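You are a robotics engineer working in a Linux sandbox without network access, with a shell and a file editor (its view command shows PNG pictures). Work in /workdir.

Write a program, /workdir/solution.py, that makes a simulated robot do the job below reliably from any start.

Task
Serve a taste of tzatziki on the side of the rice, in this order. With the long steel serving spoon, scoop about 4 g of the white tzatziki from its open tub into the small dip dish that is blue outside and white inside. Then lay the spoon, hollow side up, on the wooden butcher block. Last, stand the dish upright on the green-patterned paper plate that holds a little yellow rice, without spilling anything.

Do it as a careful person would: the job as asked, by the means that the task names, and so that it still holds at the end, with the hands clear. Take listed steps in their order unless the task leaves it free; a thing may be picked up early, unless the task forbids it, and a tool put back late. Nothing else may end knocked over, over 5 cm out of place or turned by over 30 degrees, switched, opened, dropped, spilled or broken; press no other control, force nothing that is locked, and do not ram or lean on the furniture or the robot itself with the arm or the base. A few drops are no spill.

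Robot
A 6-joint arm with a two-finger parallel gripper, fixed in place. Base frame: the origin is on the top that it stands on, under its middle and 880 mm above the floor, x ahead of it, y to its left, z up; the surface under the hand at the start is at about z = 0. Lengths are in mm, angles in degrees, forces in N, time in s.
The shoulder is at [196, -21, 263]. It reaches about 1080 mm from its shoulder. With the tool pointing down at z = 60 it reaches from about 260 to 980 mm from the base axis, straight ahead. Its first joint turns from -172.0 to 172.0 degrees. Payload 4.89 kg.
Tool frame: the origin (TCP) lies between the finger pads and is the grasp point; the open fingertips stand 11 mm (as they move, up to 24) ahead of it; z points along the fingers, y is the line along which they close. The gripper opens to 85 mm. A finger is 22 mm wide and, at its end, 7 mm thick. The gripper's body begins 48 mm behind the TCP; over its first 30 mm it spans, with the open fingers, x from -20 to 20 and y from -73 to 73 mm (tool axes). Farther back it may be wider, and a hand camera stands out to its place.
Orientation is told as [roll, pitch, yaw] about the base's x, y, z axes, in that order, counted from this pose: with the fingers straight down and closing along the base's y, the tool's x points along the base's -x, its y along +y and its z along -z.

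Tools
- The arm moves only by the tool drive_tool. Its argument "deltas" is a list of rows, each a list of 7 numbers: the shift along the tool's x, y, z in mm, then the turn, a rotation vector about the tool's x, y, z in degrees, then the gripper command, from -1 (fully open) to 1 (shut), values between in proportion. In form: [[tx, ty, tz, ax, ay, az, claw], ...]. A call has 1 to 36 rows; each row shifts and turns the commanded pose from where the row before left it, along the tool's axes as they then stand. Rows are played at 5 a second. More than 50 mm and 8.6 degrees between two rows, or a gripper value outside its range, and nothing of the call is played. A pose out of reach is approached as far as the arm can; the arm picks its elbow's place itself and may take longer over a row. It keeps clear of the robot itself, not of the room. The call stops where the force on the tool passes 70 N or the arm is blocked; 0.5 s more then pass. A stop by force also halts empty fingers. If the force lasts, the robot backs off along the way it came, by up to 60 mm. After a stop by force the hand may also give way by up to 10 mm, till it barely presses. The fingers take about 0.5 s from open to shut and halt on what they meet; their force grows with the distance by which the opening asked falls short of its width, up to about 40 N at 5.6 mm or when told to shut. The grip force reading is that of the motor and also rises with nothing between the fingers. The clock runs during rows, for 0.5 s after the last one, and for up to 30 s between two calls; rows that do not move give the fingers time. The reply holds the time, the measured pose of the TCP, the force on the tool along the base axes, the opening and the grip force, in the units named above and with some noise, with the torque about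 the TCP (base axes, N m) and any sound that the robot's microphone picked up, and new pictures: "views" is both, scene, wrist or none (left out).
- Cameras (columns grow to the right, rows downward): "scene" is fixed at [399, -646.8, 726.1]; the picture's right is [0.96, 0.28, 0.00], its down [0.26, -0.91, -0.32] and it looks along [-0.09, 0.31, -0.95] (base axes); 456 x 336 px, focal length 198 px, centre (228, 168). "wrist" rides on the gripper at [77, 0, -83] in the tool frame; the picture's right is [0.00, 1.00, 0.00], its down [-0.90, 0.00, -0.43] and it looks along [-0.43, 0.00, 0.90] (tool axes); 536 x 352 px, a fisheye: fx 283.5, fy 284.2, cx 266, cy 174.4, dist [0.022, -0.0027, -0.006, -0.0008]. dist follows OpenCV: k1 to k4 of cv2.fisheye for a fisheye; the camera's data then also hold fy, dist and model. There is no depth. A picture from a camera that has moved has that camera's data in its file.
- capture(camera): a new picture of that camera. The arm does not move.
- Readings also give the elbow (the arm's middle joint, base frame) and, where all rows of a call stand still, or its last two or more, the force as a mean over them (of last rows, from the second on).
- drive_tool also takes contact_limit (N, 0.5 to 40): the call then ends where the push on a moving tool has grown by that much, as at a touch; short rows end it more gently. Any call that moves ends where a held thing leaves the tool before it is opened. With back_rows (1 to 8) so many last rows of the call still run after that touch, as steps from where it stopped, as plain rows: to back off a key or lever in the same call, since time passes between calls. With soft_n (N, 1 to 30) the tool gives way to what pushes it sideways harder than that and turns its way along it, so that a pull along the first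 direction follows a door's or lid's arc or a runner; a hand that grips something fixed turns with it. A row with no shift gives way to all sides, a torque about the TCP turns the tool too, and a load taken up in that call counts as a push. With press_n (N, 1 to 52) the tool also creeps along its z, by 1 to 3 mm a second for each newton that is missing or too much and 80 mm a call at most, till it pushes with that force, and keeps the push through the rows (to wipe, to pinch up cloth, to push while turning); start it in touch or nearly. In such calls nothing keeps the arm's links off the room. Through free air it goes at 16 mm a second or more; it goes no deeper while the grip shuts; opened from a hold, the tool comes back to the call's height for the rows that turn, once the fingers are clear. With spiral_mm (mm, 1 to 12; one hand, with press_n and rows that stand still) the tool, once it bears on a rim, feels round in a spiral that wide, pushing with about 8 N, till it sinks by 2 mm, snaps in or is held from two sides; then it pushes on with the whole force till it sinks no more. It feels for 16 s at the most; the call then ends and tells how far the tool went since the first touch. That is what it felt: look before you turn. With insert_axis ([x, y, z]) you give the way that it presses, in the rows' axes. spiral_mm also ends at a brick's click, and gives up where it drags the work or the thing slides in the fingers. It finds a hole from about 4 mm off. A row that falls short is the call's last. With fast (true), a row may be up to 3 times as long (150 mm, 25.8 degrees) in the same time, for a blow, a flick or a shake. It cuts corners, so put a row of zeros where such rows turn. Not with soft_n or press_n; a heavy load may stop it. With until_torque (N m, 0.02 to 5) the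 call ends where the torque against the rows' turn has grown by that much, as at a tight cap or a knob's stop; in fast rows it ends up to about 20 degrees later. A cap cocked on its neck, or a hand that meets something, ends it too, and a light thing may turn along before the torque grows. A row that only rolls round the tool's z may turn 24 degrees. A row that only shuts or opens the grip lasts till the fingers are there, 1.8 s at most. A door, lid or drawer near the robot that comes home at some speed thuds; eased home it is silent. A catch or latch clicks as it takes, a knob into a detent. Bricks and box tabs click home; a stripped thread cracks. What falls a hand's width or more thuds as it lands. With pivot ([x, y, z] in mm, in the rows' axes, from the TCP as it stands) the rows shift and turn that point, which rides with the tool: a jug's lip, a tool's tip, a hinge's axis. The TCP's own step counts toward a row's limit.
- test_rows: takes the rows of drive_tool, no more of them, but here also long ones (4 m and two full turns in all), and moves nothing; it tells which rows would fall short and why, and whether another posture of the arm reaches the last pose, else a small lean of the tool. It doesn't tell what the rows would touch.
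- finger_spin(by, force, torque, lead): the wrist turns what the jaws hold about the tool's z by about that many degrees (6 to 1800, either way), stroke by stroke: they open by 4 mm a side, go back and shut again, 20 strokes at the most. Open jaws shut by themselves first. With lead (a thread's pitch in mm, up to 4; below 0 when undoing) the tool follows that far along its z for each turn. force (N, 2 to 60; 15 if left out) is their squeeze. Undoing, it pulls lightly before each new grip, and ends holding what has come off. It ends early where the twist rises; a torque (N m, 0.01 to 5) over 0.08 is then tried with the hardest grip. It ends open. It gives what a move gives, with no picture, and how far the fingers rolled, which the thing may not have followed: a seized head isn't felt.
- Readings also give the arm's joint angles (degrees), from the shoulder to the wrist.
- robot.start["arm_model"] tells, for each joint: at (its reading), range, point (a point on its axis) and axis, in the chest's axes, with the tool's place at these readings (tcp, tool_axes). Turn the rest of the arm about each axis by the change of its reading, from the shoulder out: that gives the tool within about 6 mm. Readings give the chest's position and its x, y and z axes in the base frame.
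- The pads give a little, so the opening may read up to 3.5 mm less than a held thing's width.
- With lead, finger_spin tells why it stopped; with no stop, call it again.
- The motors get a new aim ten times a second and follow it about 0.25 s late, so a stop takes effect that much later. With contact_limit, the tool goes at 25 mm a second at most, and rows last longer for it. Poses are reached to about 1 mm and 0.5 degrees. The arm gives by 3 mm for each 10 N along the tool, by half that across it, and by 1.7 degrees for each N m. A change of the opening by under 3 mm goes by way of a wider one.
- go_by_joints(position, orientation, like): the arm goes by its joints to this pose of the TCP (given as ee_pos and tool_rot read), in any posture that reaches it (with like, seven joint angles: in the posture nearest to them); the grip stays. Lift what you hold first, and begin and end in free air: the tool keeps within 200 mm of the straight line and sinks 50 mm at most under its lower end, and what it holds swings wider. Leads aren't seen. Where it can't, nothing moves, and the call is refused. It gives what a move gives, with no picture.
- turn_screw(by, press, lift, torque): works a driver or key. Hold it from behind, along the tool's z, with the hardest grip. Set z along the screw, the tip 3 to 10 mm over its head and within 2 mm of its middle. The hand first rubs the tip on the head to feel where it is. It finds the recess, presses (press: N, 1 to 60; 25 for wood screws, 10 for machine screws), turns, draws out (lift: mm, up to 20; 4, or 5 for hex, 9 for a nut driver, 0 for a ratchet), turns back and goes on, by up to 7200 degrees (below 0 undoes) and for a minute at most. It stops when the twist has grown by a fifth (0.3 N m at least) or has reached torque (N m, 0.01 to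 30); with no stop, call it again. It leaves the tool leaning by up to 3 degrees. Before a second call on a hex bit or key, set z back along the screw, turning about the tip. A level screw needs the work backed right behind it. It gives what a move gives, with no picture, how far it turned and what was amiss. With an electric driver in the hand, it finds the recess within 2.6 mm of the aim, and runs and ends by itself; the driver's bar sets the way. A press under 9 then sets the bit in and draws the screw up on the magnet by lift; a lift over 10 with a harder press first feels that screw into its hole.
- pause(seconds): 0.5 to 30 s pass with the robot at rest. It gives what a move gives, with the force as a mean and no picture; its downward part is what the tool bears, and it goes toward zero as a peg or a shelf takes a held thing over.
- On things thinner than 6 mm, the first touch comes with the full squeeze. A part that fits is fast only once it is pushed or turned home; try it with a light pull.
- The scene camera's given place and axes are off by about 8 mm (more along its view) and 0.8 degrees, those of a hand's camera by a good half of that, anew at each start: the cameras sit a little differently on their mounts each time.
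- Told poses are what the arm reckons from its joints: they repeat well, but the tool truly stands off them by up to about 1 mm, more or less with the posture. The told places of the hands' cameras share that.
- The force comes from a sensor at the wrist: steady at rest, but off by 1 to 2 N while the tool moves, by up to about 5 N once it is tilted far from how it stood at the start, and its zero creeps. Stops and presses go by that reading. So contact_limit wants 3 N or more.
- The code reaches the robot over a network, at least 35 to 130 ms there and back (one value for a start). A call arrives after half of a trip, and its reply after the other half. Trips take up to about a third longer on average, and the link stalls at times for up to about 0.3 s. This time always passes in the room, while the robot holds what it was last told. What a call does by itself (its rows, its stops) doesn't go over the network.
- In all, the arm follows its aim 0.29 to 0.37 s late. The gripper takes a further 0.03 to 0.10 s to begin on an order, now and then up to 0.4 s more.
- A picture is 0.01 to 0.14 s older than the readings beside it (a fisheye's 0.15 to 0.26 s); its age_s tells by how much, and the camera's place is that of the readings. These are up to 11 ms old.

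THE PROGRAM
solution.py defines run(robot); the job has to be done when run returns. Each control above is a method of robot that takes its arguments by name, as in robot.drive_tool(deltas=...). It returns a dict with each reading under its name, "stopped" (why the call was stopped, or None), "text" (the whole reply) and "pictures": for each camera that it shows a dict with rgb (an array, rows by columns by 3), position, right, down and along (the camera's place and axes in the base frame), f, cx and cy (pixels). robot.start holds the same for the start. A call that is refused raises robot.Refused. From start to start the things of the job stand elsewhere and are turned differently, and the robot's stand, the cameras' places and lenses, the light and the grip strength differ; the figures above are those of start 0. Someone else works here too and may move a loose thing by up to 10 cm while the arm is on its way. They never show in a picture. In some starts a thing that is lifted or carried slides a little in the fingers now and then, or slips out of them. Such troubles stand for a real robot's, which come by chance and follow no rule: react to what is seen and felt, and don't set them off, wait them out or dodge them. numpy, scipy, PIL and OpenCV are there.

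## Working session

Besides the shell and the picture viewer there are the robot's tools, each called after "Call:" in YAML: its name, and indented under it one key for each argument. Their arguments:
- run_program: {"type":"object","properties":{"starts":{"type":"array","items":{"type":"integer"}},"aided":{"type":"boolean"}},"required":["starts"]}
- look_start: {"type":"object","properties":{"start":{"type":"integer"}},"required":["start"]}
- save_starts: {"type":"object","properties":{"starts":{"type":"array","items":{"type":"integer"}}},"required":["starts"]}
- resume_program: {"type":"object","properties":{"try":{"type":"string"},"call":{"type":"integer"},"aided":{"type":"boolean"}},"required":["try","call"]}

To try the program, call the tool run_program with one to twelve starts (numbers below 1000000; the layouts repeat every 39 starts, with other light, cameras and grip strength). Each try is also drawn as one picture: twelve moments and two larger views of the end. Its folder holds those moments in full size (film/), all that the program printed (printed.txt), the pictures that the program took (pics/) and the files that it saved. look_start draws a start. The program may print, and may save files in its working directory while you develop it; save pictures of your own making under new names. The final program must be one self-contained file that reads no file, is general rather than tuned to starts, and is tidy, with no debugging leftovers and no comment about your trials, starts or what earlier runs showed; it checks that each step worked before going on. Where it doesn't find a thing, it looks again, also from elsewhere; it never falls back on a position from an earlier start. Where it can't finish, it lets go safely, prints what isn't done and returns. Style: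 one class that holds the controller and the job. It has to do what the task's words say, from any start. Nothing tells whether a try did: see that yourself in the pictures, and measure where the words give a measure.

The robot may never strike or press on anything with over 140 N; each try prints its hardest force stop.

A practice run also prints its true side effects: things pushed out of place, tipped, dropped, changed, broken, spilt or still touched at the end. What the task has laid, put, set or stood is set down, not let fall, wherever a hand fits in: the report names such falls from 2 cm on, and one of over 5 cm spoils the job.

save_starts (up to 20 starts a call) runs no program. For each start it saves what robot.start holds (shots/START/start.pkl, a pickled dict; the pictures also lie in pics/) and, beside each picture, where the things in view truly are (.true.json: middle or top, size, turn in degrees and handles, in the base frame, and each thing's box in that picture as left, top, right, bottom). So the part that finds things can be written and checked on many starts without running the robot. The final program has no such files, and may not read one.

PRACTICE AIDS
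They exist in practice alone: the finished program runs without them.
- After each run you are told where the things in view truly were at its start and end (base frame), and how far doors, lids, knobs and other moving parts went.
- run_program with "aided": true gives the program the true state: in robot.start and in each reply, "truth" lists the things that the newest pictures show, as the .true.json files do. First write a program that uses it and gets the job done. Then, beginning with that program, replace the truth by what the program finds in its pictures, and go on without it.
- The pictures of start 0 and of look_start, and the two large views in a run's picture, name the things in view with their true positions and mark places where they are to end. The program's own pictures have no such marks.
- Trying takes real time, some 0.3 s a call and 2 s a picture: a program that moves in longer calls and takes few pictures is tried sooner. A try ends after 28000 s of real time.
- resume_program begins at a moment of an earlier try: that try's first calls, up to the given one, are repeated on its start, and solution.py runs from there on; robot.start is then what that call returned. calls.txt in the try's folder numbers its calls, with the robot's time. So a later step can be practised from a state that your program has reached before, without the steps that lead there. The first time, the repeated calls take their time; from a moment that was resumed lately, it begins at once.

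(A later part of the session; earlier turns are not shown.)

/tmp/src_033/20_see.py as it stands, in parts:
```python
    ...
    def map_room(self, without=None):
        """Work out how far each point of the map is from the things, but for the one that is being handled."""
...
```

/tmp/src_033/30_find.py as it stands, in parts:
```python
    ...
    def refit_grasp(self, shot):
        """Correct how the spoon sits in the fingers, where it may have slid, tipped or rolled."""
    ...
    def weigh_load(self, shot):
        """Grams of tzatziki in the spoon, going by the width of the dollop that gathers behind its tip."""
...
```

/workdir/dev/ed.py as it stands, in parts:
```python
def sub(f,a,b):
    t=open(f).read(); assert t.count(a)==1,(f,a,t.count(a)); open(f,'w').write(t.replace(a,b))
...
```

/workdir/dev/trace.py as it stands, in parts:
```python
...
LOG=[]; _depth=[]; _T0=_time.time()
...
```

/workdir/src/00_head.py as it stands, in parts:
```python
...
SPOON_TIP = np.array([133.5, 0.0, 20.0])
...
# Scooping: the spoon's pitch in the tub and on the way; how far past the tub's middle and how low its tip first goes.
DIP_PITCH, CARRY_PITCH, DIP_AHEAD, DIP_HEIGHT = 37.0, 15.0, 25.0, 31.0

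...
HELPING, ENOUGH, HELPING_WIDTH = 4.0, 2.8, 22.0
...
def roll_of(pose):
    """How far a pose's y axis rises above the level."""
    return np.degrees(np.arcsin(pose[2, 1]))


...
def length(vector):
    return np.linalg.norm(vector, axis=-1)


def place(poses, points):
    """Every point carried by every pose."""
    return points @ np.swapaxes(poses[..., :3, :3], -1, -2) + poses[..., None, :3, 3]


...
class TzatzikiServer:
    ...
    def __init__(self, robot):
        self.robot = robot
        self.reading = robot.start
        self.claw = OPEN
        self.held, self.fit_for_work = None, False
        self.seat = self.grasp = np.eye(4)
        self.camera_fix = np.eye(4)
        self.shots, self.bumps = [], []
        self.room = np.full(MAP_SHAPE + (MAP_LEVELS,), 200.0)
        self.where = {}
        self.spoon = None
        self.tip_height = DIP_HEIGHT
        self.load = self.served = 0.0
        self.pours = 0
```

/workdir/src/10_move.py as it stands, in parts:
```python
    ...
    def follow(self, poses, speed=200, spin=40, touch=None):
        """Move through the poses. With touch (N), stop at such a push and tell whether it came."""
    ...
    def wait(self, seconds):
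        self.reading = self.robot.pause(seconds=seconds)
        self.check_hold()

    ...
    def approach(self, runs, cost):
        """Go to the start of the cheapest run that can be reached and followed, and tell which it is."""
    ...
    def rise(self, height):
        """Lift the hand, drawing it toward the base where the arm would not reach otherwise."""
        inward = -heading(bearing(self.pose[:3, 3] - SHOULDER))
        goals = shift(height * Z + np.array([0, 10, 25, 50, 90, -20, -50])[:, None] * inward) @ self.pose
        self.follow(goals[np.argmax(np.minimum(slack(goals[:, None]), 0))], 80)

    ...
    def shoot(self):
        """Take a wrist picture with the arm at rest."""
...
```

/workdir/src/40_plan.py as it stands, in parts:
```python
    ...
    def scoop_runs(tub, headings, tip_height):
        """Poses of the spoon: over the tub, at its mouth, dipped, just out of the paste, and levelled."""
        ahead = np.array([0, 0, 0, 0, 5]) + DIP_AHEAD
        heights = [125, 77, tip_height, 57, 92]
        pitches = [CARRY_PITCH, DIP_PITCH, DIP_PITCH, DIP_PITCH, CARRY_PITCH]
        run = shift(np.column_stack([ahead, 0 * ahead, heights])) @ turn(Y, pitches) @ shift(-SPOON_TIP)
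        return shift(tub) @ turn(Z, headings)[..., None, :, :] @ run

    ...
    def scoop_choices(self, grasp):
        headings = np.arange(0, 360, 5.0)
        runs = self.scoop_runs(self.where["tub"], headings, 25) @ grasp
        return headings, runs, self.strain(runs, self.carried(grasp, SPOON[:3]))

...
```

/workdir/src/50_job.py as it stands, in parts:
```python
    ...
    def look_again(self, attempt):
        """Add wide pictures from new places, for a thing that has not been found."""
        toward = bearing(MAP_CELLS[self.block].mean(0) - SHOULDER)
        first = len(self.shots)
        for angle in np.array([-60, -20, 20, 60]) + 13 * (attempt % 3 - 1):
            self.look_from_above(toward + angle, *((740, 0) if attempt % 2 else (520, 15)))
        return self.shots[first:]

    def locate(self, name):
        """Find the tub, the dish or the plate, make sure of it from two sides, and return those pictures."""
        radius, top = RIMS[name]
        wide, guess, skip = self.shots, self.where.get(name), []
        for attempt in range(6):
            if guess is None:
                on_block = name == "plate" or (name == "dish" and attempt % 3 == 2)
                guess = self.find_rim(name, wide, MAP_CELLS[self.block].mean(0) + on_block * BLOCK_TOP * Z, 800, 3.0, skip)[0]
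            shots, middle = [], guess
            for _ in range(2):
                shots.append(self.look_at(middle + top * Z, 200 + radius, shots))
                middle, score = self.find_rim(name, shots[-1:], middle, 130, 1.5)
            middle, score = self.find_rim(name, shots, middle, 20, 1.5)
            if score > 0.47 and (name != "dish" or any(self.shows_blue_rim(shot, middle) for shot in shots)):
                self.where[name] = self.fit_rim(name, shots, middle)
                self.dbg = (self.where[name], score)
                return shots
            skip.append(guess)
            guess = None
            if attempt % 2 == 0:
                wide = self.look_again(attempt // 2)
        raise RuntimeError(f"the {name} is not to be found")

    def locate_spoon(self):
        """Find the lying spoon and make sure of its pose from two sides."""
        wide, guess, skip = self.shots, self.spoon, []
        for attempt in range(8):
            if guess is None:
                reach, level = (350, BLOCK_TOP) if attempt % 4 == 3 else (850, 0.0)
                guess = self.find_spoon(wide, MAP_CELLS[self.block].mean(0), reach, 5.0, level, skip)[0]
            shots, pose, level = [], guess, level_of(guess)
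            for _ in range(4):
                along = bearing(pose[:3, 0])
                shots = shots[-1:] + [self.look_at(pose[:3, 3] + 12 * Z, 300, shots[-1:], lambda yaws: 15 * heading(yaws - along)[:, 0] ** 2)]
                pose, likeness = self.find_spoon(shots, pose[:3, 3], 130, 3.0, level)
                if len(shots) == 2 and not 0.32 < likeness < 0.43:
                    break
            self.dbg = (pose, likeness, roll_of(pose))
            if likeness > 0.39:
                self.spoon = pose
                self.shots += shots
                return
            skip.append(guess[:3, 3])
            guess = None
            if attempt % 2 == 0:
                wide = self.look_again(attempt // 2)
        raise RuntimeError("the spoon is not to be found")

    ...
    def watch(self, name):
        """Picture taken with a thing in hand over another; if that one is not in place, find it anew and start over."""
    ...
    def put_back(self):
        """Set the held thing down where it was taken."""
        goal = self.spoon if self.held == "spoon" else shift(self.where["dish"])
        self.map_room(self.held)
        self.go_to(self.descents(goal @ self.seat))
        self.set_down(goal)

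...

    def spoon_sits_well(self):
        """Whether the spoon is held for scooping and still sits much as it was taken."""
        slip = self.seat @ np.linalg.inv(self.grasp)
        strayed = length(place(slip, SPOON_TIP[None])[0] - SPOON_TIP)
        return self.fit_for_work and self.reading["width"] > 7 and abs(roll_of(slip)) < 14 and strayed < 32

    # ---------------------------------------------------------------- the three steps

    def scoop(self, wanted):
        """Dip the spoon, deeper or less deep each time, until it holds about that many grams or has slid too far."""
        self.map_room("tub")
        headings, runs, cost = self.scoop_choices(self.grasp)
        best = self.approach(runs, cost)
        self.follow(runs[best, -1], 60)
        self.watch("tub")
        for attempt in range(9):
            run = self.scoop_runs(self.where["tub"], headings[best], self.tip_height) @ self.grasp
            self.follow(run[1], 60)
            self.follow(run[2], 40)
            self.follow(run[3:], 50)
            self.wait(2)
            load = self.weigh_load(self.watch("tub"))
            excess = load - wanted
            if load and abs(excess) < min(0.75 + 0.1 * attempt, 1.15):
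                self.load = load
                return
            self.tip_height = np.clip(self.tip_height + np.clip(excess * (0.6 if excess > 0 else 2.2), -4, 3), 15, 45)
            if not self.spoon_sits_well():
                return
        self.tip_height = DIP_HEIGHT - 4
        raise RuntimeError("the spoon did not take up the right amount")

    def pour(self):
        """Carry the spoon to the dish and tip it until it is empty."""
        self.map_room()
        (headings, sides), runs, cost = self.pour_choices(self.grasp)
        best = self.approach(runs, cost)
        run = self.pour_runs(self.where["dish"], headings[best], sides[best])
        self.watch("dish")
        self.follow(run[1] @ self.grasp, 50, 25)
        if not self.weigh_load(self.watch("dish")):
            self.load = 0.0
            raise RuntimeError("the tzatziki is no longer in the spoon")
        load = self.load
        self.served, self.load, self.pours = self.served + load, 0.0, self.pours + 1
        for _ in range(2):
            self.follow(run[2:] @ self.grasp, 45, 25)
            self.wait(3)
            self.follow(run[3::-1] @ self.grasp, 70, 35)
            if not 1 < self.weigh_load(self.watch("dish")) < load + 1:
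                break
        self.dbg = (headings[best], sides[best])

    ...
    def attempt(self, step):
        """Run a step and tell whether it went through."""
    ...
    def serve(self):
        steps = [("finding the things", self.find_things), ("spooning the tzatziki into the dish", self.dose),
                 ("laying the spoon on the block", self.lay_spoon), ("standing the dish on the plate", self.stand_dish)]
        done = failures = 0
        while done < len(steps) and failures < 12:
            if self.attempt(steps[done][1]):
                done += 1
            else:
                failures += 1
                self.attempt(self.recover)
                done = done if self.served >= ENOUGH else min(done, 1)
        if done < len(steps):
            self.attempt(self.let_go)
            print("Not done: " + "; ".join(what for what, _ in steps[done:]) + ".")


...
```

```bash
cd /workdir; cat src/40_plan.py; cat dev/build.sh dev/trace.py dev/ed.py dev/tr.sh
```

```text
    # ---------------------------------------------------------------- ways of doing each step

    @staticmethod
    def handle_grasps(along, lean, flip):
        """Tool poses in the spoon's frame that take the handle by its edges, the fingertips just off the ground."""
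        sin, cos = np.sin(np.radians(lean)), np.cos(np.radians(lean))
        x = along - FINGER_REACH * sin + FINGER_HALF_WIDTH * cos * np.sign(sin)
        z = 2.5 + FINGER_REACH * cos + FINGER_HALF_WIDTH * np.abs(sin)
        return shift(np.column_stack([x, 0 * x, z])) @ turn(Y, -lean) @ turn(Z, 180 + flip) @ DOWN

    @staticmethod
    def rim_grasps(points, outward, lean, tilt, overlap, flip):
        """Tool poses that pinch a flaring wall at points of its rim, leaning as the wall does and tilted along it."""
        attitudes = turn(Z, outward) @ turn(Y, lean) @ turn(X, tilt) @ turn(Z, 90 + flip) @ DOWN
        return shift(points) @ attitudes @ shift(np.multiply.outer(overlap - FINGER_REACH - np.abs(tilt) / 12, Z))

    @staticmethod
    def descents(poses, height=70):
        """Runs that come down on the poses, the last stretch along the fingers."""
        near = poses @ shift(-22 * Z)
        return np.stack([shift(height * Z) @ poses @ shift(-35 * Z), near, poses], -3)

    @staticmethod
    def scoop_runs(tub, headings, tip_height):
        """Poses of the spoon: over the tub, at its mouth, dipped, just out of the paste, and levelled."""
        ahead = np.array([0, 0, 0, 0, 5]) + DIP_AHEAD
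        heights = [125, 77, tip_height, 57, 92]
        pitches = [CARRY_PITCH, DIP_PITCH, DIP_PITCH, DIP_PITCH, CARRY_PITCH]
        run = shift(np.column_stack([ahead, 0 * ahead, heights])) @ turn(Y, pitches) @ shift(-SPOON_TIP)
        return shift(tub) @ turn(Z, headings)[..., None, :, :] @ run

    @staticmethod
    def pour_runs(dish, headings, sides):
        """Poses of the spoon from over the dish until it hangs in it, tipped toward a side (0 is over its tip)."""
        down = heading(sides) * [BOWL_HALF_LENGTH, BOWL_HALF_WIDTH, 0]
        lips = BOWL_MIDDLE + down / length(down)[..., None] * [BOWL_HALF_LENGTH, BOWL_HALF_WIDTH, 0]
        axes, back = heading(sides + 90), -3 * heading(sides)
        steps = [shift(12 * X + 120 * Z) @ turn(Y, 8), shift(8 * X + 66 * Z) @ turn(Y, CARRY_PITCH),
                 shift(40 * Z) @ turn(axes, 40), shift(back + 28 * Z) @ turn(axes, 60), shift(back + 22 * Z) @ turn(axes, 78)]
        return np.stack([shift(dish) @ turn(Z, headings) @ step @ shift(-lips) for step in steps], -3)

    def scoop_choices(self, grasp):
        headings = np.arange(0, 360, 5.0)
        runs = self.scoop_runs(self.where["tub"], headings, 25) @ grasp
        return headings, runs, self.strain(runs, self.carried(grasp, SPOON[:3]))

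    def pour_choices(self, grasp):
        headings, sides = combinations(np.arange(0, 360, 10), [0, -20, 20, -35, 35, -50, 50, -62, 62])
        runs = self.pour_runs(self.where["dish"], headings, sides) @ grasp
        return (headings, sides), runs, self.strain(runs, self.carried(grasp, SPOON[:3])) + 0.3 * np.abs(sides)

    @staticmethod
    def resting_places(free, level):
        """Poses of the spoon on the free cells of the map, and how much room each leaves round it."""
        margins = ndimage.distance_transform_edt(free, sampling=MAP_CELL) - MAP_CELL / 2
        spots = MAP_CELLS[::3, ::3][margins[::3, ::3] > 30] + level * Z
        spoons = (shift(spots)[:, None] @ turn(Z, np.arange(0, 360, 15))).reshape(-1, 4, 4)
        cells = (place(spoons, SPOON[:, :3]) - MAP_CELLS[0, 0])[..., :2] / MAP_CELL
        margin = (ndimage.map_coordinates(margins, np.moveaxis(cells, -1, 0), order=1) - [8, 8, 8, 8, 26, 22]).min(-1)
        return spoons[margin > 8], margin[margin > 8]

    def block_places(self):
        """Places for the spoon on the bare part of the block, and their cost for lying near an edge or a thing."""
        places, margin = self.resting_places(self.free_wood, BLOCK_TOP)
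        return places, np.maximum(0, 70 - margin)

    def lay_choices(self, grasp):
        places, cost = self.block_places()
        runs = self.descents(places @ grasp)
        return places, runs, cost + self.strain(runs, HAND[2:])

    def working_grasps(self):
        """Grasps of the handle, and what it costs to scoop, pour and lay the spoon down with each."""
        along, lean = combinations([-12, -30], [60, 52, 44, 36, 26, 14])
        grasps = self.handle_grasps(along, lean, 0)
        cost = [sum(choices(grasp)[-1].min(initial=np.inf) for choices in (self.scoop_choices, self.pour_choices, self.lay_choices))
                for grasp in grasps]
        return grasps, np.array(cost) + np.abs(lean - 52) + np.abs(along + 12)

    def fetching_grasps(self):
        """Grasps that serve to move the spoon to a better place, how wide to open for each, and their cost."""
        along, lean, flip = combinations([-50, -25, -5, 15, 30], np.arange(-45, 46, 15), [0, 180])
        around, side = combinations([-100, -80, -55, 0, 55, 80, 100], [0, 180])
        rim = BOWL_MIDDLE + heading(around) * [BOWL_HALF_LENGTH, BOWL_HALF_WIDTH, 0]
        outward = bearing(heading(around) / [BOWL_HALF_LENGTH, BOWL_HALF_WIDTH, 1])
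        grasps = np.concatenate([self.handle_grasps(along, lean, flip), self.rim_grasps(rim, outward, 42, 0, 9, side)])
        widths = np.concatenate([np.full(len(along), 28.0), np.full(len(around), 12.0)])
        return grasps, widths, np.concatenate([0.6 * np.abs(along + 5), 60 + 0.3 * np.abs(np.abs(around) - 90)])

    def table_cells(self, spoon):
        """Bare cells of the map that lie between things standing on the table, and so on the table too."""
        corners = np.vstack([MAP_CELLS[self.block], place(spoon, SPOON[:, :3]), *self.where.values(), np.zeros(3)])
        hull = cv2.convexHull(((corners - MAP_CELLS[0, 0])[:, 1::-1] / MAP_CELL).round().astype(np.int32))
        table = ndimage.binary_dilation(cv2.fillPoly(np.zeros(MAP_SHAPE, np.uint8), [hull], 1), iterations=2)
        return table & ~ndimage.binary_opening(self.relief > 0, np.ones((2, 2)))

    def better_places(self):
        """Places on the table near the spoon's own, and what it costs to take it from each for scooping."""
        places, margin = self.resting_places(self.table_cells(self.spoon), 0.0)
        cost = 0.1 * length(places[:, :3, 3] - self.spoon[:3, 3]) + np.maximum(0, 45 - margin)
        cost += 0.15 * np.abs(wrap(bearing(places[:, :3, 0]) - bearing(self.spoon[:3, 0])))
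        near = np.argsort(cost)[:3000]
        taking = [extra + self.strain(self.descents(places[near] @ grasp), HAND[2:] + [0, 0, 0, 10])
                  for grasp, extra in zip(*self.working_grasps())]
        return places[near], cost[near] + np.min(taking, axis=0)

    def plan_fetch(self, places, later):
        """Grasp, opening and new place for moving the spoon to one of these places, each with its cost."""
        grasps, widths, cost = self.fetching_grasps()
        grasps = shift((widths > 20)[:, None] * 20 * abs(self.spoon[2, 1]) * Z) @ grasps
        cost = cost + self.strain(self.descents(self.spoon @ grasps), HAND[2:])
        best = (np.inf,)
        for k in np.argsort(cost)[:20]:
            total = cost[k] + later + self.strain(self.descents(places @ grasps[k]), HAND[2:])
            total += 0.1 * np.nan_to_num(np.abs(joints(places @ grasps[k]) - joints(self.spoon @ grasps[k]))).max(-1)
            if total.min(initial=np.inf) < best[0]:
                best = (total.min(), grasps[k], widths[k], places[total.argmin()])
        if len(best) == 1:
            raise RuntimeError("the spoon lies out of reach")
        return best[1:]

    def dish_grasps(self, rice):
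        """Pinches of the dish's rim, also askew for tight or far spots, and what it costs to stand it on the plate with each."""
        radius, top = RIMS["dish"]
        lean, tilt, flip = combinations([-10, 0, 9], [-36, -18, 0, 18, 36], [0, 180])
        pinches = self.rim_grasps((radius - 1.5) * X + top * Z, 0, DISH_FLARE + lean, tilt, 13.5, flip)
        cost = [self.stand_choices(pinch, rice)[-1].min() for pinch in pinches] + 2.5 * np.abs(lean) + 0.04 * tilt ** 2
        sides = turn(Z, np.arange(0, 360, 10))
        return (sides[:, None] @ pinches).reshape(-1, 4, 4), np.tile(cost, len(sides))

    def stand_choices(self, grasp, rice):
        """Ways to stand the dish on the plate's floor, well beside the rice and with the fingers clear of both."""
        plate = self.where["plate"]
        offset, direction, yaw = combinations([22, 30, 38], np.arange(0, 360, 15), np.arange(0, 360, 15))
        spots = plate + offset[:, None] * heading(direction) + (PLATE_FLOOR - BLOCK_TOP) * Z
        places = shift(spots) @ turn(Z, yaw)
        poses = places @ grasp
        runs = self.descents(poses, 60)
        fingers = place(poses, np.array([[0, -16, 20], [0, 16, 20]]))
        cost = self.strain(runs, HAND[2:])
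        cost += 4 * np.maximum(0, 52 - length(spots[:, None, :2] - rice[:, :2]).min(-1, initial=99))
        cost += 2 * np.maximum(0, 20 - length(fingers[..., None, :2] - rice[:, :2]).min((-1, -2), initial=99))
        cost += 2 * np.maximum(0, length(fingers[..., :2] - plate[:2]).max(-1) - 72)
        return places, runs, cost

cd /workdir
(cat src/*.py; echo; echo "TRACE=[n for n in 'shoot fit_camera locate locate_spoon stays refit_grasp take set_down take_spoon plan_fetch scoop pour go_by_joints look_again weigh_load shows_dollop shows_blue_rim put_back move_spoon'.split() if hasattr(TzatzikiServer,n)]"; cat $1 dev/trace.py </dev/null) > solution.py
python -c "import ast;ast.parse(open('solution.py').read())"


# ---- development only
import functools, pickle, time as _time, traceback
LOG=[]; _depth=[]; _T0=_time.time()
def _short(v):
    if isinstance(v,np.ndarray):
        if v.shape==(4,4): return '<%.0f %.0f %.0f|%.0f>'%(*v[:3,3],bearing(v[:3,0]))
        return str(np.round(v,1).tolist()) if v.size<=12 else ''
    if isinstance(v,(tuple,list)): return '('+','.join(_short(x) for x in v[:4])+')'
    if isinstance(v,(float,np.floating)): return '%.2f'%v
    return '' if isinstance(v,dict) or v is None else str(v)
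def _wrap(name):
    f=getattr(TzatzikiServer,name)
    @functools.wraps(f)
    def g(self,*a,**k):
        _depth.append(name); self.dbg=None
        try:
            r=f(self,*a,**k)
        except Exception as e:
            print(self.reading['t'],name,'!!',repr(e)[:150],file=_out,flush=True); raise
        finally: _depth.pop()
        if name=='shoot': LOG.append(dict(tag='/'.join(_depth),t=self.reading['t'],shot={**r,'rgb':r['rgb'].astype(np.uint8)},tool=self.pose,grasp=self.grasp.copy(),where=dict(self.where),spoon=self.spoon,held=self.held,seat=self.seat,truth=getattr(self,'truth',None)))
        else: print(self.reading['t'],'[%d]'%(_time.time()-_T0),' '*len(_depth)+name,_short([x for x in a if isinstance(x,(str,int,float))]),'->',_short(r),_short(self.dbg) if name!='fit_camera' else _short(self.dbg.x),'w',self.reading['width'],(self.reading['stopped'] or '')[:50],file=_out,flush=True)
        self.dbg=None
        return r
    setattr(TzatzikiServer,name,g)
for _n in TRACE: _wrap(_n)
def restore(s,r,t):
    d=pickle.load(open('/workdir/runs/%s/log.pkl'%r,'rb')); s.camera_fix=d['fix']
    for e in d['log']: e['shot']['rgb']=e['shot']['rgb'].astype(np.float32); e['shot']['pose']=e['shot']['told']@d['fix']; e['shot'].setdefault('hidden',[])
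    s.shots=[e['shot'] for e in d['log'] if e['t']<=t and not e['held'] and not e['tag'].endswith('take')]
    e=[e for e in d['log'] if e['t']>t+.2][0]
    s.where,s.spoon,s.grasp,s.held=e['where'],e['spoon'],e['grasp'],e['held']; s.seat=e.get('seat',s.grasp); s.claw=SHUT if s.held else OPEN
    s.map_block(); s.remap()
def run(robot):
    global _out
    _out=open('trace.txt','w'); s=TzatzikiServer(robot)
    try:
        if 'RESUME' in globals(): restore(s,*RESUME); job(s)
        else: s.serve()
    except Exception: print(traceback.format_exc()[-700:])
    finally:
        pickle.dump(dict(log=LOG,heights=getattr(s,'heights',None),fix=s.camera_fix),open('log.pkl','wb')); _out.close()
def sub(f,a,b):
    t=open(f).read(); assert t.count(a)==1,(f,a,t.count(a)); open(f,'w').write(t.replace(a,b))
H,M,S,F,P,J=['/workdir/src/'+n for n in '00_head.py 10_move.py 20_see.py 30_find.py 40_plan.py 50_job.py'.split()]
# compact trace: sh dev/tr.sh run_dir
grep -v "stays.*True\|fit_camera\|shows_blue_rim () -> True\| locate (tub\| locate (plate" runs/$1/trace.txt | sed 's/ () ->//; s/ \[[0-9]*\]//; s/  */ /g; s/RuntimeError//' | cut -c1-150
```

```bash
cd /workdir; cat src/20_see.py src/30_find.py; ls runs | tail -20
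```

```text
    # ---------------------------------------------------------------- seeing: surroundings

    @staticmethod
    def brightness(shot, blur=0.7):
        return np.log(cv2.GaussianBlur(shot["rgb"].mean(-1), (0, 0), blur) + 12)

    @staticmethod
    def in_sight(shot):
        """Mask of the picture without the fingers."""
        rows, columns = np.indices(shot["rgb"].shape[:2])
        aside = np.abs(columns - shot["centre"][0])
        gap = 2.3 * shot["width"] / 2 - 22
        top = 218 - 0.25 * (85 - shot["width"])
        return ((rows < top + 1.2 * np.maximum(0, aside - gap - 75)) | ((aside < gap) & (rows < 325))).astype(np.float32)

    @staticmethod
    def wood(shot):
        """Mask of the block's orange brown."""
        red, green, blue = np.moveaxis(cv2.GaussianBlur(shot["rgb"], (0, 0), 1.0), -1, 0)
        mask = ((red > 1.3 * green) & (green > 1.35 * blue) & (red > 2.3 * blue) & (red > 30)).astype(np.uint8)
        mask = cv2.morphologyEx(mask, cv2.MORPH_CLOSE, np.ones((3, 3), np.uint8))
        return cv2.morphologyEx(mask, cv2.MORPH_OPEN, np.ones((9, 9), np.uint8)).astype(np.float32)

    def bare(self, shot):
        """Mask of the wide, smooth, grey stretches: bare table or floor."""
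        colour = np.log(cv2.GaussianBlur(shot["rgb"], (0, 0), 1.3) + 12)
        steep = np.hypot(cv2.Sobel(colour, -1, 1, 0), cv2.Sobel(colour, -1, 0, 1)).max(-1) / 8
        smooth = (steep < 0.024) & (np.ptp(colour, axis=-1) < 0.35) & (self.in_sight(shot) > 0)
        labels, _ = ndimage.label(ndimage.binary_opening(smooth, iterations=3))
        areas = np.bincount(labels.ravel())
        levels = np.bincount(labels.ravel(), colour.mean(-1).ravel()) / np.maximum(areas, 1)
        areas[0] = 0
        wide = (areas > 2500) & (levels < levels[areas.argmax()] + 0.4)
        return ndimage.binary_dilation(wide[labels], iterations=2).astype(np.float32)

    def map_block(self):
        """Mark the map's cells that lie within the block, and those in which its top lies bare."""
        cells = MAP_CELLS + BLOCK_TOP * Z
        seen, wooden = 0, 0
        for shot in self.shots:
            pixels, sight = project(shot, cells), self.in_sight(shot)
            weight = ((shot["pose"][2, 3] - BLOCK_TOP) / length(cells - shot["pose"][:3, 3])) ** 6
            seen = seen + weight * sample(sight, pixels)
            wooden = wooden + weight * sample(self.wood(shot) * sight, pixels)
        wooden = ndimage.binary_opening((wooden > 0.6 * seen) & (seen > 0.03), iterations=2)
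        labels, _ = ndimage.label(wooden)
        areas = np.bincount(labels.ravel()) * MAP_CELL ** 2
        areas[0] = 0
        if areas.max() < 200 ** 2:
            return False
        self.free_wood = labels == areas.argmax()
        near = length(cells - cells[self.free_wood].mean(0)) < 560
        outline = cv2.boxPoints(cv2.minAreaRect(np.argwhere((areas[labels] > 60 ** 2) & near)[:, ::-1].astype(np.float32)))
        self.block = cv2.fillPoly(np.zeros(MAP_SHAPE, np.uint8), [outline.round().astype(np.int32)], 1) > 0
        self.wooden = wooden
        return True

    def map_heights(self):
        """Carve away the space through which a picture shows table or block; what is left stands in the way."""
        levels = np.arange(0.5, MAP_LEVELS) * MAP_CELL
        cells = (MAP_CELLS[:, :, None] + levels[:, None] * Z).reshape(MAP_SHAPE[0], -1, 3)
        seen, empty = np.zeros(cells.shape[:2]), np.zeros(cells.shape[:2], bool)
        for shot in self.shots:
            pixels, sight = project(shot, cells), self.in_sight(shot)
            seen += sample(sight, pixels)
            empty |= sample(self.bare(shot), pixels) > 0.9
            empty |= (sample(self.wood(shot) * sight, pixels) > 0.9) & (cells[..., 2] > BLOCK_TOP)
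        solid = (~empty & (seen > np.where(cells[..., 2] < 40, 0.9, 1.9))).reshape(MAP_SHAPE + (MAP_LEVELS,))
        heights = np.logical_and.accumulate(solid, axis=2).sum(2) * MAP_CELL
        laden = ndimage.binary_opening(self.block & ~self.wooden, iterations=3)
        heights = np.where(ndimage.binary_dilation(self.block, iterations=6), np.minimum(heights, LADEN_TOP), heights)
        heights[self.block] = np.where(laden, np.maximum(heights, BLOCK_TOP + 45), BLOCK_TOP)[self.block]
        heights[(np.abs(MAP_CELLS[..., :2]) <= STAND_HALF).all(-1)] = STAND_TOP
        heights[length(MAP_CELLS[..., :2] - SHOULDER[:2]) < COLUMN_RADIUS] = MAP_LEVELS * MAP_CELL
        self.heights = heights

    def map_room(self, without=None):
        """Work out how far each point of the map is from the things, but for the one that is being handled."""
        self.relief = self.heights.copy()
        for name, (radius, top) in RIMS.items():
            if name in self.where and name != without:
                self.relief[length(MAP_CELLS[..., :2] - self.where[name][:2]) < radius + 2] = self.where[name][2] + top
        solid = self.relief[..., None] > np.arange(0.5, MAP_LEVELS) * MAP_CELL
        self.room = ndimage.distance_transform_edt(~solid, sampling=MAP_CELL) - MAP_CELL / 2

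    def erase(self, points, radius):
        """Take a thing that has been found out of the carved map."""
        near = (length(MAP_CELLS[..., None, :2] - points[:, :2]) < radius).any(-1)
        self.heights[near] = np.where(self.block, BLOCK_TOP, 0.0)[near]

    def match_wood(self, first, second, middle):
        """Pairs of pixels that show the same bit of the block's grain in two pictures."""
        grid = plane(middle, 150, 1.0, BLOCK_TOP)
        views = [sample(self.brightness(shot), project(shot, grid)) for shot in (first, second)]
        both = np.minimum(*[sample(self.wood(shot) * self.in_sight(shot), project(shot, grid)) for shot in (first, second)])
        pairs = []
        for i, j in zip(*(c.astype(int) for c in combinations(range(40, 265, 22), range(40, 265, 22)))):
            if both[i - 32:i + 33, j - 32:j + 33].mean() < 0.97:
                continue
            likeness = cv2.matchTemplate(views[1][i - 38:i + 39, j - 38:j + 39], views[0][i - 20:i + 21, j - 20:j + 21],
                                         cv2.TM_CCOEFF_NORMED)
            likeness = cv2.resize(likeness, None, fx=5, fy=5, interpolation=cv2.INTER_CUBIC)
            peak = np.array(np.unravel_index(likeness.argmax(), likeness.shape))
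            if likeness.max() > 0.75:
                pairs.append([project(first, grid[i, j]), project(second, grid[i, j] + [*((peak - 2) / 5 - 18), 0])])
        return np.reshape(pairs, (-1, 2, 2))

    def fit_camera(self, shots, middle):
        """Correct the camera's place on the hand so that all pictures agree on the block's grain."""
        matches = [(a, b, self.match_wood(a, b, middle)) for k, a in enumerate(shots) for b in shots[k + 1:] + self.shots]

        def correction(values):
            pose = shift(values[:3])
            pose[:3, :3] = Rotation.from_rotvec(values[3:6], degrees=True).as_matrix()
            return pose

        def misfit(values):
            fix, top = correction(values), BLOCK_TOP + values[6]
            gaps = [unproject({**a, "pose": a["told"] @ fix}, pairs[:, 0], top)
                    - unproject({**b, "pose": b["told"] @ fix}, pairs[:, 1], top) for a, b, pairs in matches]
            return np.concatenate([np.concatenate(gaps)[:, :2].ravel(), values / [3, 3, 3, 0.3, 0.3, 0.3, 0.1]])

        if sum(len(pairs) for _, _, pairs in matches) < 20:
            return False
        fit = optimize.least_squares(misfit, np.zeros(7), loss="soft_l1")
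        self.camera_fix = correction(fit.x)
        self.dbg = fit
        for shot in self.shots + shots:
            shot["pose"] = shot["told"] @ self.camera_fix
        return True

    # ---------------------------------------------------------------- seeing: the things of the job

    def top_view(self, shot, grid):
        """Brightness of a picture laid on a level grid, and how well each point of it is seen."""
        pixels = project(shot, grid)
        steepness = (shot["pose"][2, 3] - grid[..., 2]) / length(grid - shot["pose"][:3, 3])
        sight = cv2.fillPoly(self.in_sight(shot), shot["hidden"], 0) if shot["hidden"] else self.in_sight(shot)
        sight = sample(cv2.erode(sight, np.ones((7, 7)), borderValue=0), pixels)
        return sample(self.brightness(shot), pixels), (sight * (steepness > 0.45) * steepness ** 3).astype(np.float32)

    def find_rim(self, name, shots, middle, reach, cell, skip=()):
        """Middle of the best ring of the thing's size that is bright within, and how clear it is (up to 1)."""
        radius, top = RIMS[name]
        grid = plane(middle, reach + radius + 3 * cell, cell, middle[2] + top)
        spokes = plane([0, 0], radius + 3 * cell, cell, 0)
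        ring = np.exp(-0.5 * ((length(spokes) - radius) / (0.7 * cell)) ** 2).astype(np.float32)
        ring /= ring.sum()
        outward = (spokes / np.maximum(length(spokes), 1)[..., None]).astype(np.float32)
        total, weight = 0, 0
        for shot in shots:
            view, sight = self.top_view(shot, grid)
            slopes = np.stack(np.gradient(view), -1)
            slopes *= (sight / (length(slopes) + 0.012 * cell))[..., None]
            total = total - sum(cv2.filter2D(slopes[..., k], -1, ring * outward[..., k], borderType=0) for k in (0, 1))
            weight = weight + cv2.filter2D(sight, -1, ring, borderType=0)
        score = total / (weight + min(0.15, 0.06 * len(shots))) * (length(grid[..., :2] - middle[:2]) <= reach)
        for spot in skip:
            score[length(grid[..., :2] - spot[:2]) < 25] = 0
        best = np.unravel_index(score.argmax(), score.shape)
        return grid[best] - top * Z, score[best]

    def fit_rim(self, name, shots, middle):
        """The ring's middle to a fraction of a pixel."""
        radius, top = RIMS[name]
        spokes, steps = heading(np.arange(0, 360, 4.0)), np.arange(-5, 5.1, 0.25)
        for _ in range(2):
            points, weights = [], []
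            rays = middle + top * Z + spokes[:, None] * (radius + steps)[:, None]
            for shot in shots:
                view, sight = self.top_view(shot, rays)
                fall = -np.gradient(ndimage.gaussian_filter1d(view, 2, axis=1), axis=1)
                points.append(rays[np.arange(len(spokes)), fall.argmax(1), :2])
                weights.append((sight.min(1) > 0) * np.clip(fall.max(1) / 0.02, 0, 1))
            points, weights = np.concatenate(points), np.concatenate(weights)
            fit = optimize.least_squares(lambda c: weights * (length(points - c) - radius), middle[:2], loss="cauchy", f_scale=0.7)
            middle = np.append(fit.x, middle[2])
        self.dbg = np.median((length(points - fit.x) - radius)[weights > .5])
        return middle

    def shows_blue_rim(self, shot, middle):
        """Whether a picture shows the blue rim of the upright dish near a point."""
        radius, top = RIMS["dish"]
        colour = np.log(cv2.GaussianBlur(shot["rgb"], (0, 0), 0.7) + 12)
        blue = (colour[..., 2] - colour[..., 0]) * self.in_sight(shot)
        middles, spokes = plane(middle, 15, 1.0, middle[2] + top).reshape(-1, 1, 3), heading(np.arange(0, 360, 5.0))
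        rim, inside = (sample(blue, project(shot, middles + size * spokes)) for size in (radius, radius - 4))
        self.dbg = (rim - inside).mean(1).max()
        return (rim - inside).mean(1).max() > 0.08

    def spoon_shapes(self, shots, middle, reach, cell, level):
        """Poses in which the spoon's shape covers a colourless thing that stands out, the best first, and how well."""
        grid = plane(middle, reach + 140, cell, level + 13)
        odd, steel, weight = 0, 0, 0.05
        for shot in shots:
            view, sight = self.top_view(shot, grid)
            pixels = project(shot, grid)
            tint = sample(np.ptp(np.log(cv2.GaussianBlur(shot["rgb"], (0, 0), 1.0) + 25), axis=-1), pixels)
            grey = np.clip((0.6 - tint) / 0.3, 0, 1)
            if level:
                unlike = grey
            else:
                ground = cv2.medianBlur((40 * view).astype(np.uint8), 2 * round(55 / cell) + 1) / 40
                unlike = np.maximum(np.clip((np.abs(view - ground) - 0.05) / 0.25, 0, 1), 1 - grey)
            odd, steel, weight = odd + sight * unlike, steel + sight * unlike * grey, weight + sight
        odd, steel = (odd / weight).astype(np.float32), (steel / weight).astype(np.float32)

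        def mean(image, part):
            return cv2.filter2D(image, -1, (part / part.sum()).astype(np.float32), borderType=0)

        covers, yaws = np.zeros(odd.shape), np.zeros(odd.shape)
        for yaw in np.arange(0, 360, cell):
            x, y, _ = np.moveaxis(plane([0, 0], 155, cell, 0) @ turn(Z, yaw)[:3, :3], -1, 0)
            out = np.hypot((x - BOWL_MIDDLE[0]) / BOWL_HALF_LENGTH, y / BOWL_HALF_WIDTH)
            aside = np.abs(y) - np.interp(x, SPOON_EDGE[:, 0], SPOON_EDGE[:, 1])
            bowl = mean(steel, out < 1) - mean(odd, (out > 1.2) & (out < 1.5) & (x > 65))
            handle = (mean(steel, (x > -134) & (x < 52) & (aside < 0))
                      - mean(odd, (x > -152) & (x < 42) & (aside < 18) & ((aside > 6) | (x < -140))))
            cover = np.sqrt(np.maximum(bowl, 0) * np.maximum(handle, 0))
            yaws[cover > covers] = yaw
            covers = np.maximum(covers, cover)
        covers *= (length(grid[..., :2] - SHOULDER[:2]) < 1180) * np.clip((1000 - length(grid - middle)) / 280, 0, 1)
        peaks = covers == ndimage.maximum_filter(covers, round(50 / cell))
        order = np.argsort(-covers[peaks])
        return shift(grid[peaks][order] - 13 * Z) @ turn(Z, yaws[peaks][order]), covers[peaks][order]

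    def find_spoon(self, shots, middle, reach, cell, level, skip=()):
        """Pose of the thing that is most like the spoon in shape and edges, and how like it is (up to 1)."""
        found = []
        for pose, cover in zip(*self.spoon_shapes(shots, middle, reach, cell, level)):
            if len(found) < 2 * cell and all(length(pose[:3, 3] - spot) > 40 for spot in skip):
                pose, edges = self.fit_spoon(shots, pose)
                found.append((pose, np.cbrt(cover * edges ** 2)))
        return max(found, key=lambda entry: entry[1])

    @staticmethod
    def spoon_outline():
        """Points on the spoon's edge, with the level directions that lead off it."""
        way = np.concatenate([[0], np.cumsum(length(np.diff(SPOON_EDGE, axis=0)))])
        steps = np.concatenate([np.arange(14, 180, 6), np.arange(194, way[-1], 3.2)])
        behind, points, ahead = (np.column_stack([np.interp(steps + d, way, axis) for axis in SPOON_EDGE.T]) for d in (-2, 0, 2))
        normals = np.cross(Z, ahead - behind)
        normals /= length(normals)[:, None]
        return np.vstack([points, points * [1, -1, 1]]), np.vstack([normals, normals * [1, -1, 1]])

    def edge_match(self, shots, points, normals):
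        """A function that tells for poses of the spoon how much of this outline lies on edges (up to 1)."""
        views = [(shot, self.brightness(shot), self.in_sight(shot)) for shot in shots]

        def match(poses):
            total, weight = 0, 1e-6
            for shot, image, sight in views:
                inside, outside = (project(shot, place(poses, points + step * normals)) for step in (-0.9, 0.9))
                step, seen = np.abs(sample(image, inside) - sample(image, outside)), sample(sight, outside)
                total, weight = total + (seen * step / (step + 0.15)).sum(-1), weight + seen.sum(-1)
            return total / np.maximum(weight, 0.5 * len(points))
        return match

    def fit_spoon(self, shots, near):
        """Lay the lying spoon's outline on its edges in the pictures; it takes two to tell whether it has rolled."""
        middle = (near @ [0, 0, 15, 1])[:3]
        flat = shift([*middle[:2], level_of(near)]) @ turn(Z, bearing(near[:3, 0]))
        match = self.edge_match(shots, *self.spoon_outline())

        def poses(values):
            x, y, yaw, roll = values.T
            height = 15 + 6 * np.abs(np.sin(np.radians(roll)))
            return flat @ shift(np.column_stack([x, y, height])) @ turn(Z, yaw) @ turn(X, roll) @ shift(-15 * Z)

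        steps = np.linspace(-7, 7, 9)
        rolls, leeway = ([-17, 0, 17], 4) if len(shots) > 1 else (roll_of(near), 0)
        best = search(lambda values: match(poses(values)) - 0.0006 * np.abs(values[:, 3]),
                      np.column_stack(combinations(steps, steps, steps / 2.2, rolls)), [0.9, 0.9, 0.4, leeway])
        return poses(best[None])[0], match(poses(best[None]))[0]

    def refit_grasp(self, shot):
        """Correct how the spoon sits in the fingers, where it may have slid, tipped or rolled."""
        points, normals = self.spoon_outline()
        ahead = points[:, 0] > 5
        match = self.edge_match([shot], points[ahead], normals[ahead])
        pinch = shift(self.grasp[:3, 3] + 14 * self.grasp[:3, 2])
        spoon = self.pose @ np.linalg.inv(self.grasp)

        def slips(values):
            return (pinch @ shift(values[:, :3]) @ turn(Y, values[:, 3]) @ turn(Z, values[:, 4]) @ turn(X, values[:, 5])
                    @ np.linalg.inv(pinch))

        candidates = combinations(np.arange(-14, 15, 2), 0, 0, np.arange(-14, 34, 0.8), [-1.6, -0.8, 0, 0.8, 1.6], [-15, 0, 15])
        best = search(lambda values: match(spoon @ slips(values)) - 0.025 * np.log1p(length(values * [0.7, 2, 1, 0.3, 1, 0.2])),
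                      np.column_stack(candidates), [1, 0.3, 0.7, 0.6, 0.3, 3])
        self.grasp = np.linalg.inv(slips(best[None])[0]) @ self.grasp
        rim = project(shot, place(self.pose @ np.linalg.inv(self.grasp), points[points[:, 0] > 50]))
        shot["hidden"] = [cv2.convexHull(rim.round().astype(np.int32))]
        self.dbg = (best, match(spoon @ slips(best[None]))[0])

    def find_dollop(self, shot, middle, possible):
        """Middle and width of a round dollop near a point, and how clear it is (up to 1)."""
        sight = middle - shot["pose"][:3, 3]
        facing = shift(middle) @ turn(Z, bearing(sight)) @ turn(Y, -np.degrees(np.arccos(-sight[2] / length(sight))))
        grid = place(facing, plane([0, 0], 48, 0.5, 0))
        view = sample(self.brightness(shot, 0.6), project(shot, grid))
        slopes = np.stack(np.gradient(view), -1)
        slopes /= length(slopes)[..., None] + 0.008
        spokes = plane([0, 0], 28, 0.5, 0)
        outward = spokes / np.maximum(length(spokes), 1)[..., None]
        best = (middle, 0.0, 0.0)
        for radius in np.arange(5, 25, 0.25):
            ring = np.exp(-0.5 * ((length(spokes) - radius) / 0.55) ** 2)
            score = -sum(cv2.filter2D(slopes[..., k], -1, (ring * outward[..., k] / ring.sum()).astype(np.float32)) for k in (0, 1))
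            score *= possible(grid, radius) * min(1, (radius / 11) ** 0.5)
            if score.max() > best[2]:
                best = (grid.reshape(-1, 3)[score.argmax()], 2 * radius, score.max())
        return best

    def weigh_load(self, shot):
        """Grams of tzatziki in the spoon, going by the width of the dollop that gathers behind its tip."""
        spoon = self.pose @ np.linalg.inv(self.grasp)
        middle, tip = place(spoon, np.array([[116.0, 0, 17], SPOON_TIP]))

        def possible(grid, radius):
            seen_at = length(project(shot, grid) - project(shot, tip)) * length(middle - shot["pose"][:3, 3]) / shot["focal"][0]
            return (length(grid - middle) < 16) & (np.abs(seen_at - radius - 2) < 7) & (radius < 19)

        _, width, score = self.find_dollop(shot, middle, possible)
        self.dbg = (width, score)
        return HELPING * (width / HELPING_WIDTH) ** 2.7 if score > max(0.58, 0.46 + 0.0055 * width) else 0.0

    def shows_dollop(self, shot):
        """Whether a picture shows a dollop in the dish."""
        middle = self.where["dish"] + 8 * Z
        found = self.find_dollop(shot, middle, lambda grid, radius: (length(grid - middle) < 34 - radius) & (radius < 18))
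        self.dbg = found[1:]
        return found[2] > 0.52

    def find_rice(self, shots, plate):
        """Points of the plate's floor on which rice lies."""
        grid = plane(plate, 92, 2.0, PLATE_FLOOR + 3)
        yellow, weight = 0, 1e-3
        for shot in shots:
            sight = self.top_view(shot, grid)[1]
            red, green, blue = np.moveaxis(sample(shot["rgb"], project(shot, grid)), -1, 0)
            yellow, weight = yellow + sight * (np.minimum(red, green) > 1.35 * blue + 8), weight + sight
        return grid[(yellow > 0.45 * weight) & (length(grid[..., :2] - plate[:2]) < 90)]

031_start119
031_start2
031_start41
031_start80
032_start2
032_start39
032_start42
032_start43
033_start112
033_start119
033_start42
033_start76
033_start78
033_start79
033_start82
033_start97
034_start158
034_start197
034_start2
034_start236
```

```bash
cd /workdir; grep -l "not where" runs/*/trace.txt | wc -l; for f in runs/0[23]*/trace.txt; do grep -H "not where" $f | head -2 | cut -c1-170; done; ls runs/033_start112; cat runs/033_start112/printed.txt | head -20
```

```text
12
runs/028_start39/trace.txt:156.2 take !! RuntimeError('the spoon is not where it was seen')
runs/028_start39/trace.txt:156.2 take_spoon !! RuntimeError('the spoon is not where it was seen')
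runs/028_start43/trace.txt:106.9 take !! RuntimeError('the spoon is not where it was seen')
runs/028_start43/trace.txt:106.9 take_spoon !! RuntimeError('the spoon is not where it was seen')
runs/031_start2/trace.txt:80.9 take !! RuntimeError('the spoon is not where it was seen')
runs/031_start2/trace.txt:80.9 take_spoon !! RuntimeError('the spoon is not where it was seen')
runs/031_start80/trace.txt:78.0 take !! RuntimeError('the spoon is not where it was seen')
runs/031_start80/trace.txt:78.0 take_spoon !! RuntimeError('the spoon is not where it was seen')
runs/032_start2/trace.txt:107.4 take !! RuntimeError('the spoon is not where it was seen')
runs/032_start2/trace.txt:107.4 take_spoon !! RuntimeError('the spoon is not where it was seen')
runs/032_start39/trace.txt:425.0 take !! RuntimeError('the dish is not where it was seen')
runs/032_start39/trace.txt:488.8 take !! RuntimeError('the dish is not where it was seen')
runs/032_start42/trace.txt:476.5 take !! RuntimeError('the dish is not where it was seen')
runs/032_start42/trace.txt:504.6 take !! RuntimeError('the dish is not where it was seen')
runs/032_start43/trace.txt:121.9 take !! RuntimeError('the spoon is not where it was seen')
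runs/032_start43/trace.txt:121.9 take_spoon !! RuntimeError('the spoon is not where it was seen')
runs/033_start112/trace.txt:289.7 take !! RuntimeError('the dish is not where it was seen')
runs/033_start112/trace.txt:321.0 take !! RuntimeError('the dish is not where it was seen')
runs/033_start82/trace.txt:255.7 take !! RuntimeError('the dish is not where it was seen')
runs/033_start82/trace.txt:282.9 take !! RuntimeError('the dish is not where it was seen')
runs/034_start197/trace.txt:2419.9 take !! RuntimeError('the spoon is not where it was seen')
runs/034_start197/trace.txt:2419.9 move_spoon !! RuntimeError('the spoon is not where it was seen')
runs/034_start236/trace.txt:107.7 take !! RuntimeError('the spoon is not where it was seen')
runs/034_start236/trace.txt:107.7 take_spoon !! RuntimeError('the spoon is not where it was seen')
calls.txt
film
film.png
log.pkl
pics
printed.txt
solution.py
trace.txt
Trouble: the spoon slipped out of the fingers.
Trouble: the dish is not where it was seen.
Trouble: the dish is not where it was seen.
```

```bash
cd /workdir; python - <<'E'
exec(open('dev/ed.py').read())
sub(H,"37.0, 15.0, 25.0, 31.0","37.0, 15.0, 34.0, 31.0")
sub(M,"        self.pours = 0\n","        self.dips = self.pours = 0\n") if "self.pours = 0\n" in open(M).read() else sub(H,"        self.pours = 0\n","        self.dips = self.pours = 0\n")
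sub(J,"""            skip.append(guess)
            guess = None
            if attempt % 2 == 0:
                wide = self.look_again(attempt // 2)
        raise RuntimeError(f"the {name} is not to be found")""","""            skip.append(guess)
            guess = None
            if self.held:
                self.put_back()
            if attempt % 2 == 0:
                wide = self.look_again(attempt // 2)
        raise LookupError(f"the {name} is not to be found")""")
sub(J,'raise RuntimeError("the spoon is not to be found")','raise LookupError("the spoon is not to be found")')
t=open(J).read()
a=t.index("    def scoop(self, wanted):"); b=t.index("    def pour(self):")
t=t[:a]+'''    def dip(self, direction):
        """Draw the spoon through the paste, unless it has slid too far in the fingers, and weigh what it then holds."""
        run = self.scoop_runs(self.where["tub"], direction, self.tip_height)
        self.follow(run[1] @ self.grasp, 60)
        self.refit_grasp(self.shoot())
        if self.spoon_sits_well():
            self.dips += 1
            self.follow(run[1:3] @ self.grasp, 40)
        self.follow(run[3:] @ self.grasp, 50)
        self.wait(2)
        return self.weigh_load(self.watch("tub"))

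    def scoop(self, wanted):
        """Dip the spoon, deeper or less deep each time, until it holds about that many grams or has slid too far."""
        self.map_room("tub")
        headings, runs, cost = self.scoop_choices(self.grasp)
        best = self.approach(runs, cost)
        self.follow(runs[best, -1], 60)
        self.watch("tub")
        for _ in range(9):
            if not self.spoon_sits_well():
                return
            before = self.grasp
            load = self.dip(headings[best])
            excess = load - wanted
            if load and abs(excess) < min(0.65 + 0.1 * self.dips, 1.2):
                self.load = load
                return
            if excess < 0 or self.strayed(before) < 5:
                self.tip_height = np.clip(self.tip_height + np.clip(excess * (0.6 if excess > 0 else 2.2), -4, 3), 15, 45)
        self.tip_height = DIP_HEIGHT - 4
        raise RuntimeError("the spoon did not take up the right amount")

'''+t[b:]
a=t.index("    def spoon_sits_well(self):"); b=t.index("    # ---------------------------------------------------------------- the three steps")
t=t[:a]+'''    def strayed(self, grasp):
        """How far the held spoon's tip has moved in the hand since it sat in this grasp."""
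        return length(place(grasp @ np.linalg.inv(self.grasp), SPOON_TIP[None])[0] - SPOON_TIP)

    def spoon_sits_well(self):
        """Whether the spoon is held for scooping and still sits much as it was taken."""
        rolled = abs(roll_of(self.seat @ np.linalg.inv(self.grasp)))
        return self.fit_for_work and self.reading["width"] > 7 and rolled < 14 and self.strayed(self.seat) < 32

'''+t[b:]
open(J,'w').write(t)
sub(J,"""            self.load = 0.0
            raise RuntimeError("the tzatziki is no longer in the spoon")
""","""            self.load = 0.0
            return self.rise(50)
""")
sub(J,"""        done = failures = 0
        while done < len(steps) and failures < 12:
            if self.attempt(steps[done][1]):
                done += 1
            else:
                failures += 1
                self.attempt(self.recover)
                done = done if self.served >= ENOUGH else min(done, 1)
""","""        done = failures = 0
        try:
            while done < len(steps) and failures < 12:
                if self.attempt(steps[done][1]):
                    done += 1
                else:
                    failures += 1
                    self.attempt(self.recover)
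                    done = done if self.served >= ENOUGH else min(done, 1)
        except LookupError as trouble:
            print(f"Trouble: {trouble}.")
""")
E
grep -n "self.dips" src/*.py; sh dev/tr.sh 033_start112 | head -70
```

```text
src/00_head.py:194:        self.dips = self.pours = 0
src/50_job.py:202:            self.dips += 1
src/50_job.py:221:            if load and abs(excess) < min(0.65 + 0.1 * self.dips, 1.2):
58.1 locate (dish) -> (,) ([480.6, 834.4, 0.0],0.82) w 85.2 
96.9 locate_spoon (<974 532 0|-179>,0.52,-0.46) w 85.2 
96.9 plan_fetch (<101 38 29|-7>,12.00,<620 330 0|-150>) w 85.2 
117.8 take (spoon,12.00) -> w 2.8 
119.2 move_spoon !! ('the spoon slipped out of the fingers')
119.2 take_spoon !! ('the spoon slipped out of the fingers')
130.2 locate_spoon (<975 534 0|-174>,0.53,-1.08) w 85.2 
130.2 plan_fetch (<101 38 29|-7>,12.00,<620 330 0|-150>) w 85.2 
151.3 take (spoon,12.00) -> w 3.2 
164.8 set_down w 14.8 
164.8 move_spoon w 14.8 
172.7 locate_spoon (<611 340 0|-142>,0.46,-1.22) w 14.8 
193.8 take (spoon,30) -> w 11.2 
195.3 take_spoon w 11.2 
202.8 refit_grasp ([0.3, 0.3, -0.0, 0.7, 0.6, -0.0],0.68) w 11.2 
211.6 refit_grasp ([0.1, 0.1, 0.0, -0.1, 0.1, -0.9],0.58) w 11.2 
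211.6 weigh_load 4.00 (22.00,0.79) w 11.2 
211.6 scoop (4.00) -> w 11.2 
222.9 refit_grasp ([-0.0, -0.0, -0.0, 0.1, -0.1, -0.1],0.73) w 11.2 
225.0 refit_grasp ([-0.3, -0.0, -0.1, 0.1, -0.2, -0.4],0.60) w 11.2 
225.0 weigh_load 4.00 (22.00,0.83) w 11.2 
237.3 refit_grasp ([1.0, 0.1, 0.5, 3.7, -0.2, 1.1],0.69) w 11.2 
237.3 weigh_load 0.00 (33.50,0.59) w 11.2 
237.3 pour (110.00,20.00) w 11.2 
253.0 set_down w 30.8 
262.7 locate_spoon (<440 480 60|75>,0.62,0.20) w 85.2 
275.5 locate (dish) -> (,) ([480.7, 834.8, 0.0],0.81) w 85.2 
275.5 shows_dollop True (27.50,0.78) w 85.2 
289.7 take !! ('the dish is not where it was seen')
306.5 locate (dish) -> (,) ([480.7, 835.1, 0.0],0.81) w 84.8 
306.5 shows_dollop True (27.50,0.78) w 84.8 
321.0 take !! ('the dish is not where it was seen')
335.3 locate (dish) -> (,) ([480.7, 834.7, 0.0],0.81) w 84.8 
335.3 shows_dollop True (28.00,0.79) w 84.8 
351.2 take (dish,20) -> w 8.8 
366.9 set_down w 16.0 
```

```bash
cd /workdir; python - <<'E'
exec(open('dev/ed.py').read())
t=open(J).read()
a=t.index("    def dip(self, direction):"); b=t.index("    def pour(self):")
t=t[:a]+'''    def scoop(self, wanted):
        """Dip the spoon, deeper or less deep each time, until it holds about that many grams or has slid too far."""
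        self.map_room("tub")
        headings, runs, cost = self.scoop_choices(self.grasp)
        best = self.approach(runs, cost)
        self.follow(runs[best, -1], 60)
        self.watch("tub")
        for _ in range(9):
            run = self.scoop_runs(self.where["tub"], headings[best], self.tip_height)
            self.follow(run[1] @ self.grasp, 60)
            self.refit_grasp(self.shoot())
            grasp = self.grasp
            if not self.spoon_sits_well():
                self.follow(run[-1] @ grasp, 50)
                return
            self.dips += 1
            self.follow(run[1:3] @ grasp, 40)
            self.follow(run[3:] @ grasp, 50)
            self.wait(2)
            load = self.weigh_load(self.watch("tub"))
            excess = load - wanted
            if load and abs(excess) < min(0.65 + 0.1 * self.dips, 1.2):
                self.load = load
                return
            if excess < 0 or self.strayed(grasp) < 5:
                self.tip_height = np.clip(self.tip_height + np.clip(excess * (0.6 if excess > 0 else 2.2), -4, 3), 15, 45)
        self.tip_height = DIP_HEIGHT - 4
        raise RuntimeError("the spoon did not take up the right amount")

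'''+t[b:]
open(J,'w').write(t)
sub(J,"""            return self.rise(50)
""","""            self.rise(50)
            return
""")
sub('dev/trace.py',"        _depth.append(name); self.dbg=None\n","        if self.reading['t']>CAP: raise SystemError('dev time cap')\n        _depth.append(name); self.dbg=None\n")
sub('dev/trace.py',"LOG=[];","CAP=globals().get('CAP',700); LOG=[];")
E
sh dev/build.sh; tail -50 solution.py | head -12
```

```text
def run(robot):
    TzatzikiServer(robot).serve()

TRACE=[n for n in 'shoot fit_camera locate locate_spoon stays refit_grasp take set_down take_spoon plan_fetch scoop pour go_by_joints look_again weigh_load shows_dollop shows_blue_rim put_back move_spoon'.split() if hasattr(TzatzikiServer,n)]


# ---- development only
import functools, pickle, time as _time, traceback
CAP=globals().get('CAP',700); LOG=[]; _depth=[]; _T0=_time.time()
def _short(v):
    if isinstance(v,np.ndarray):
```

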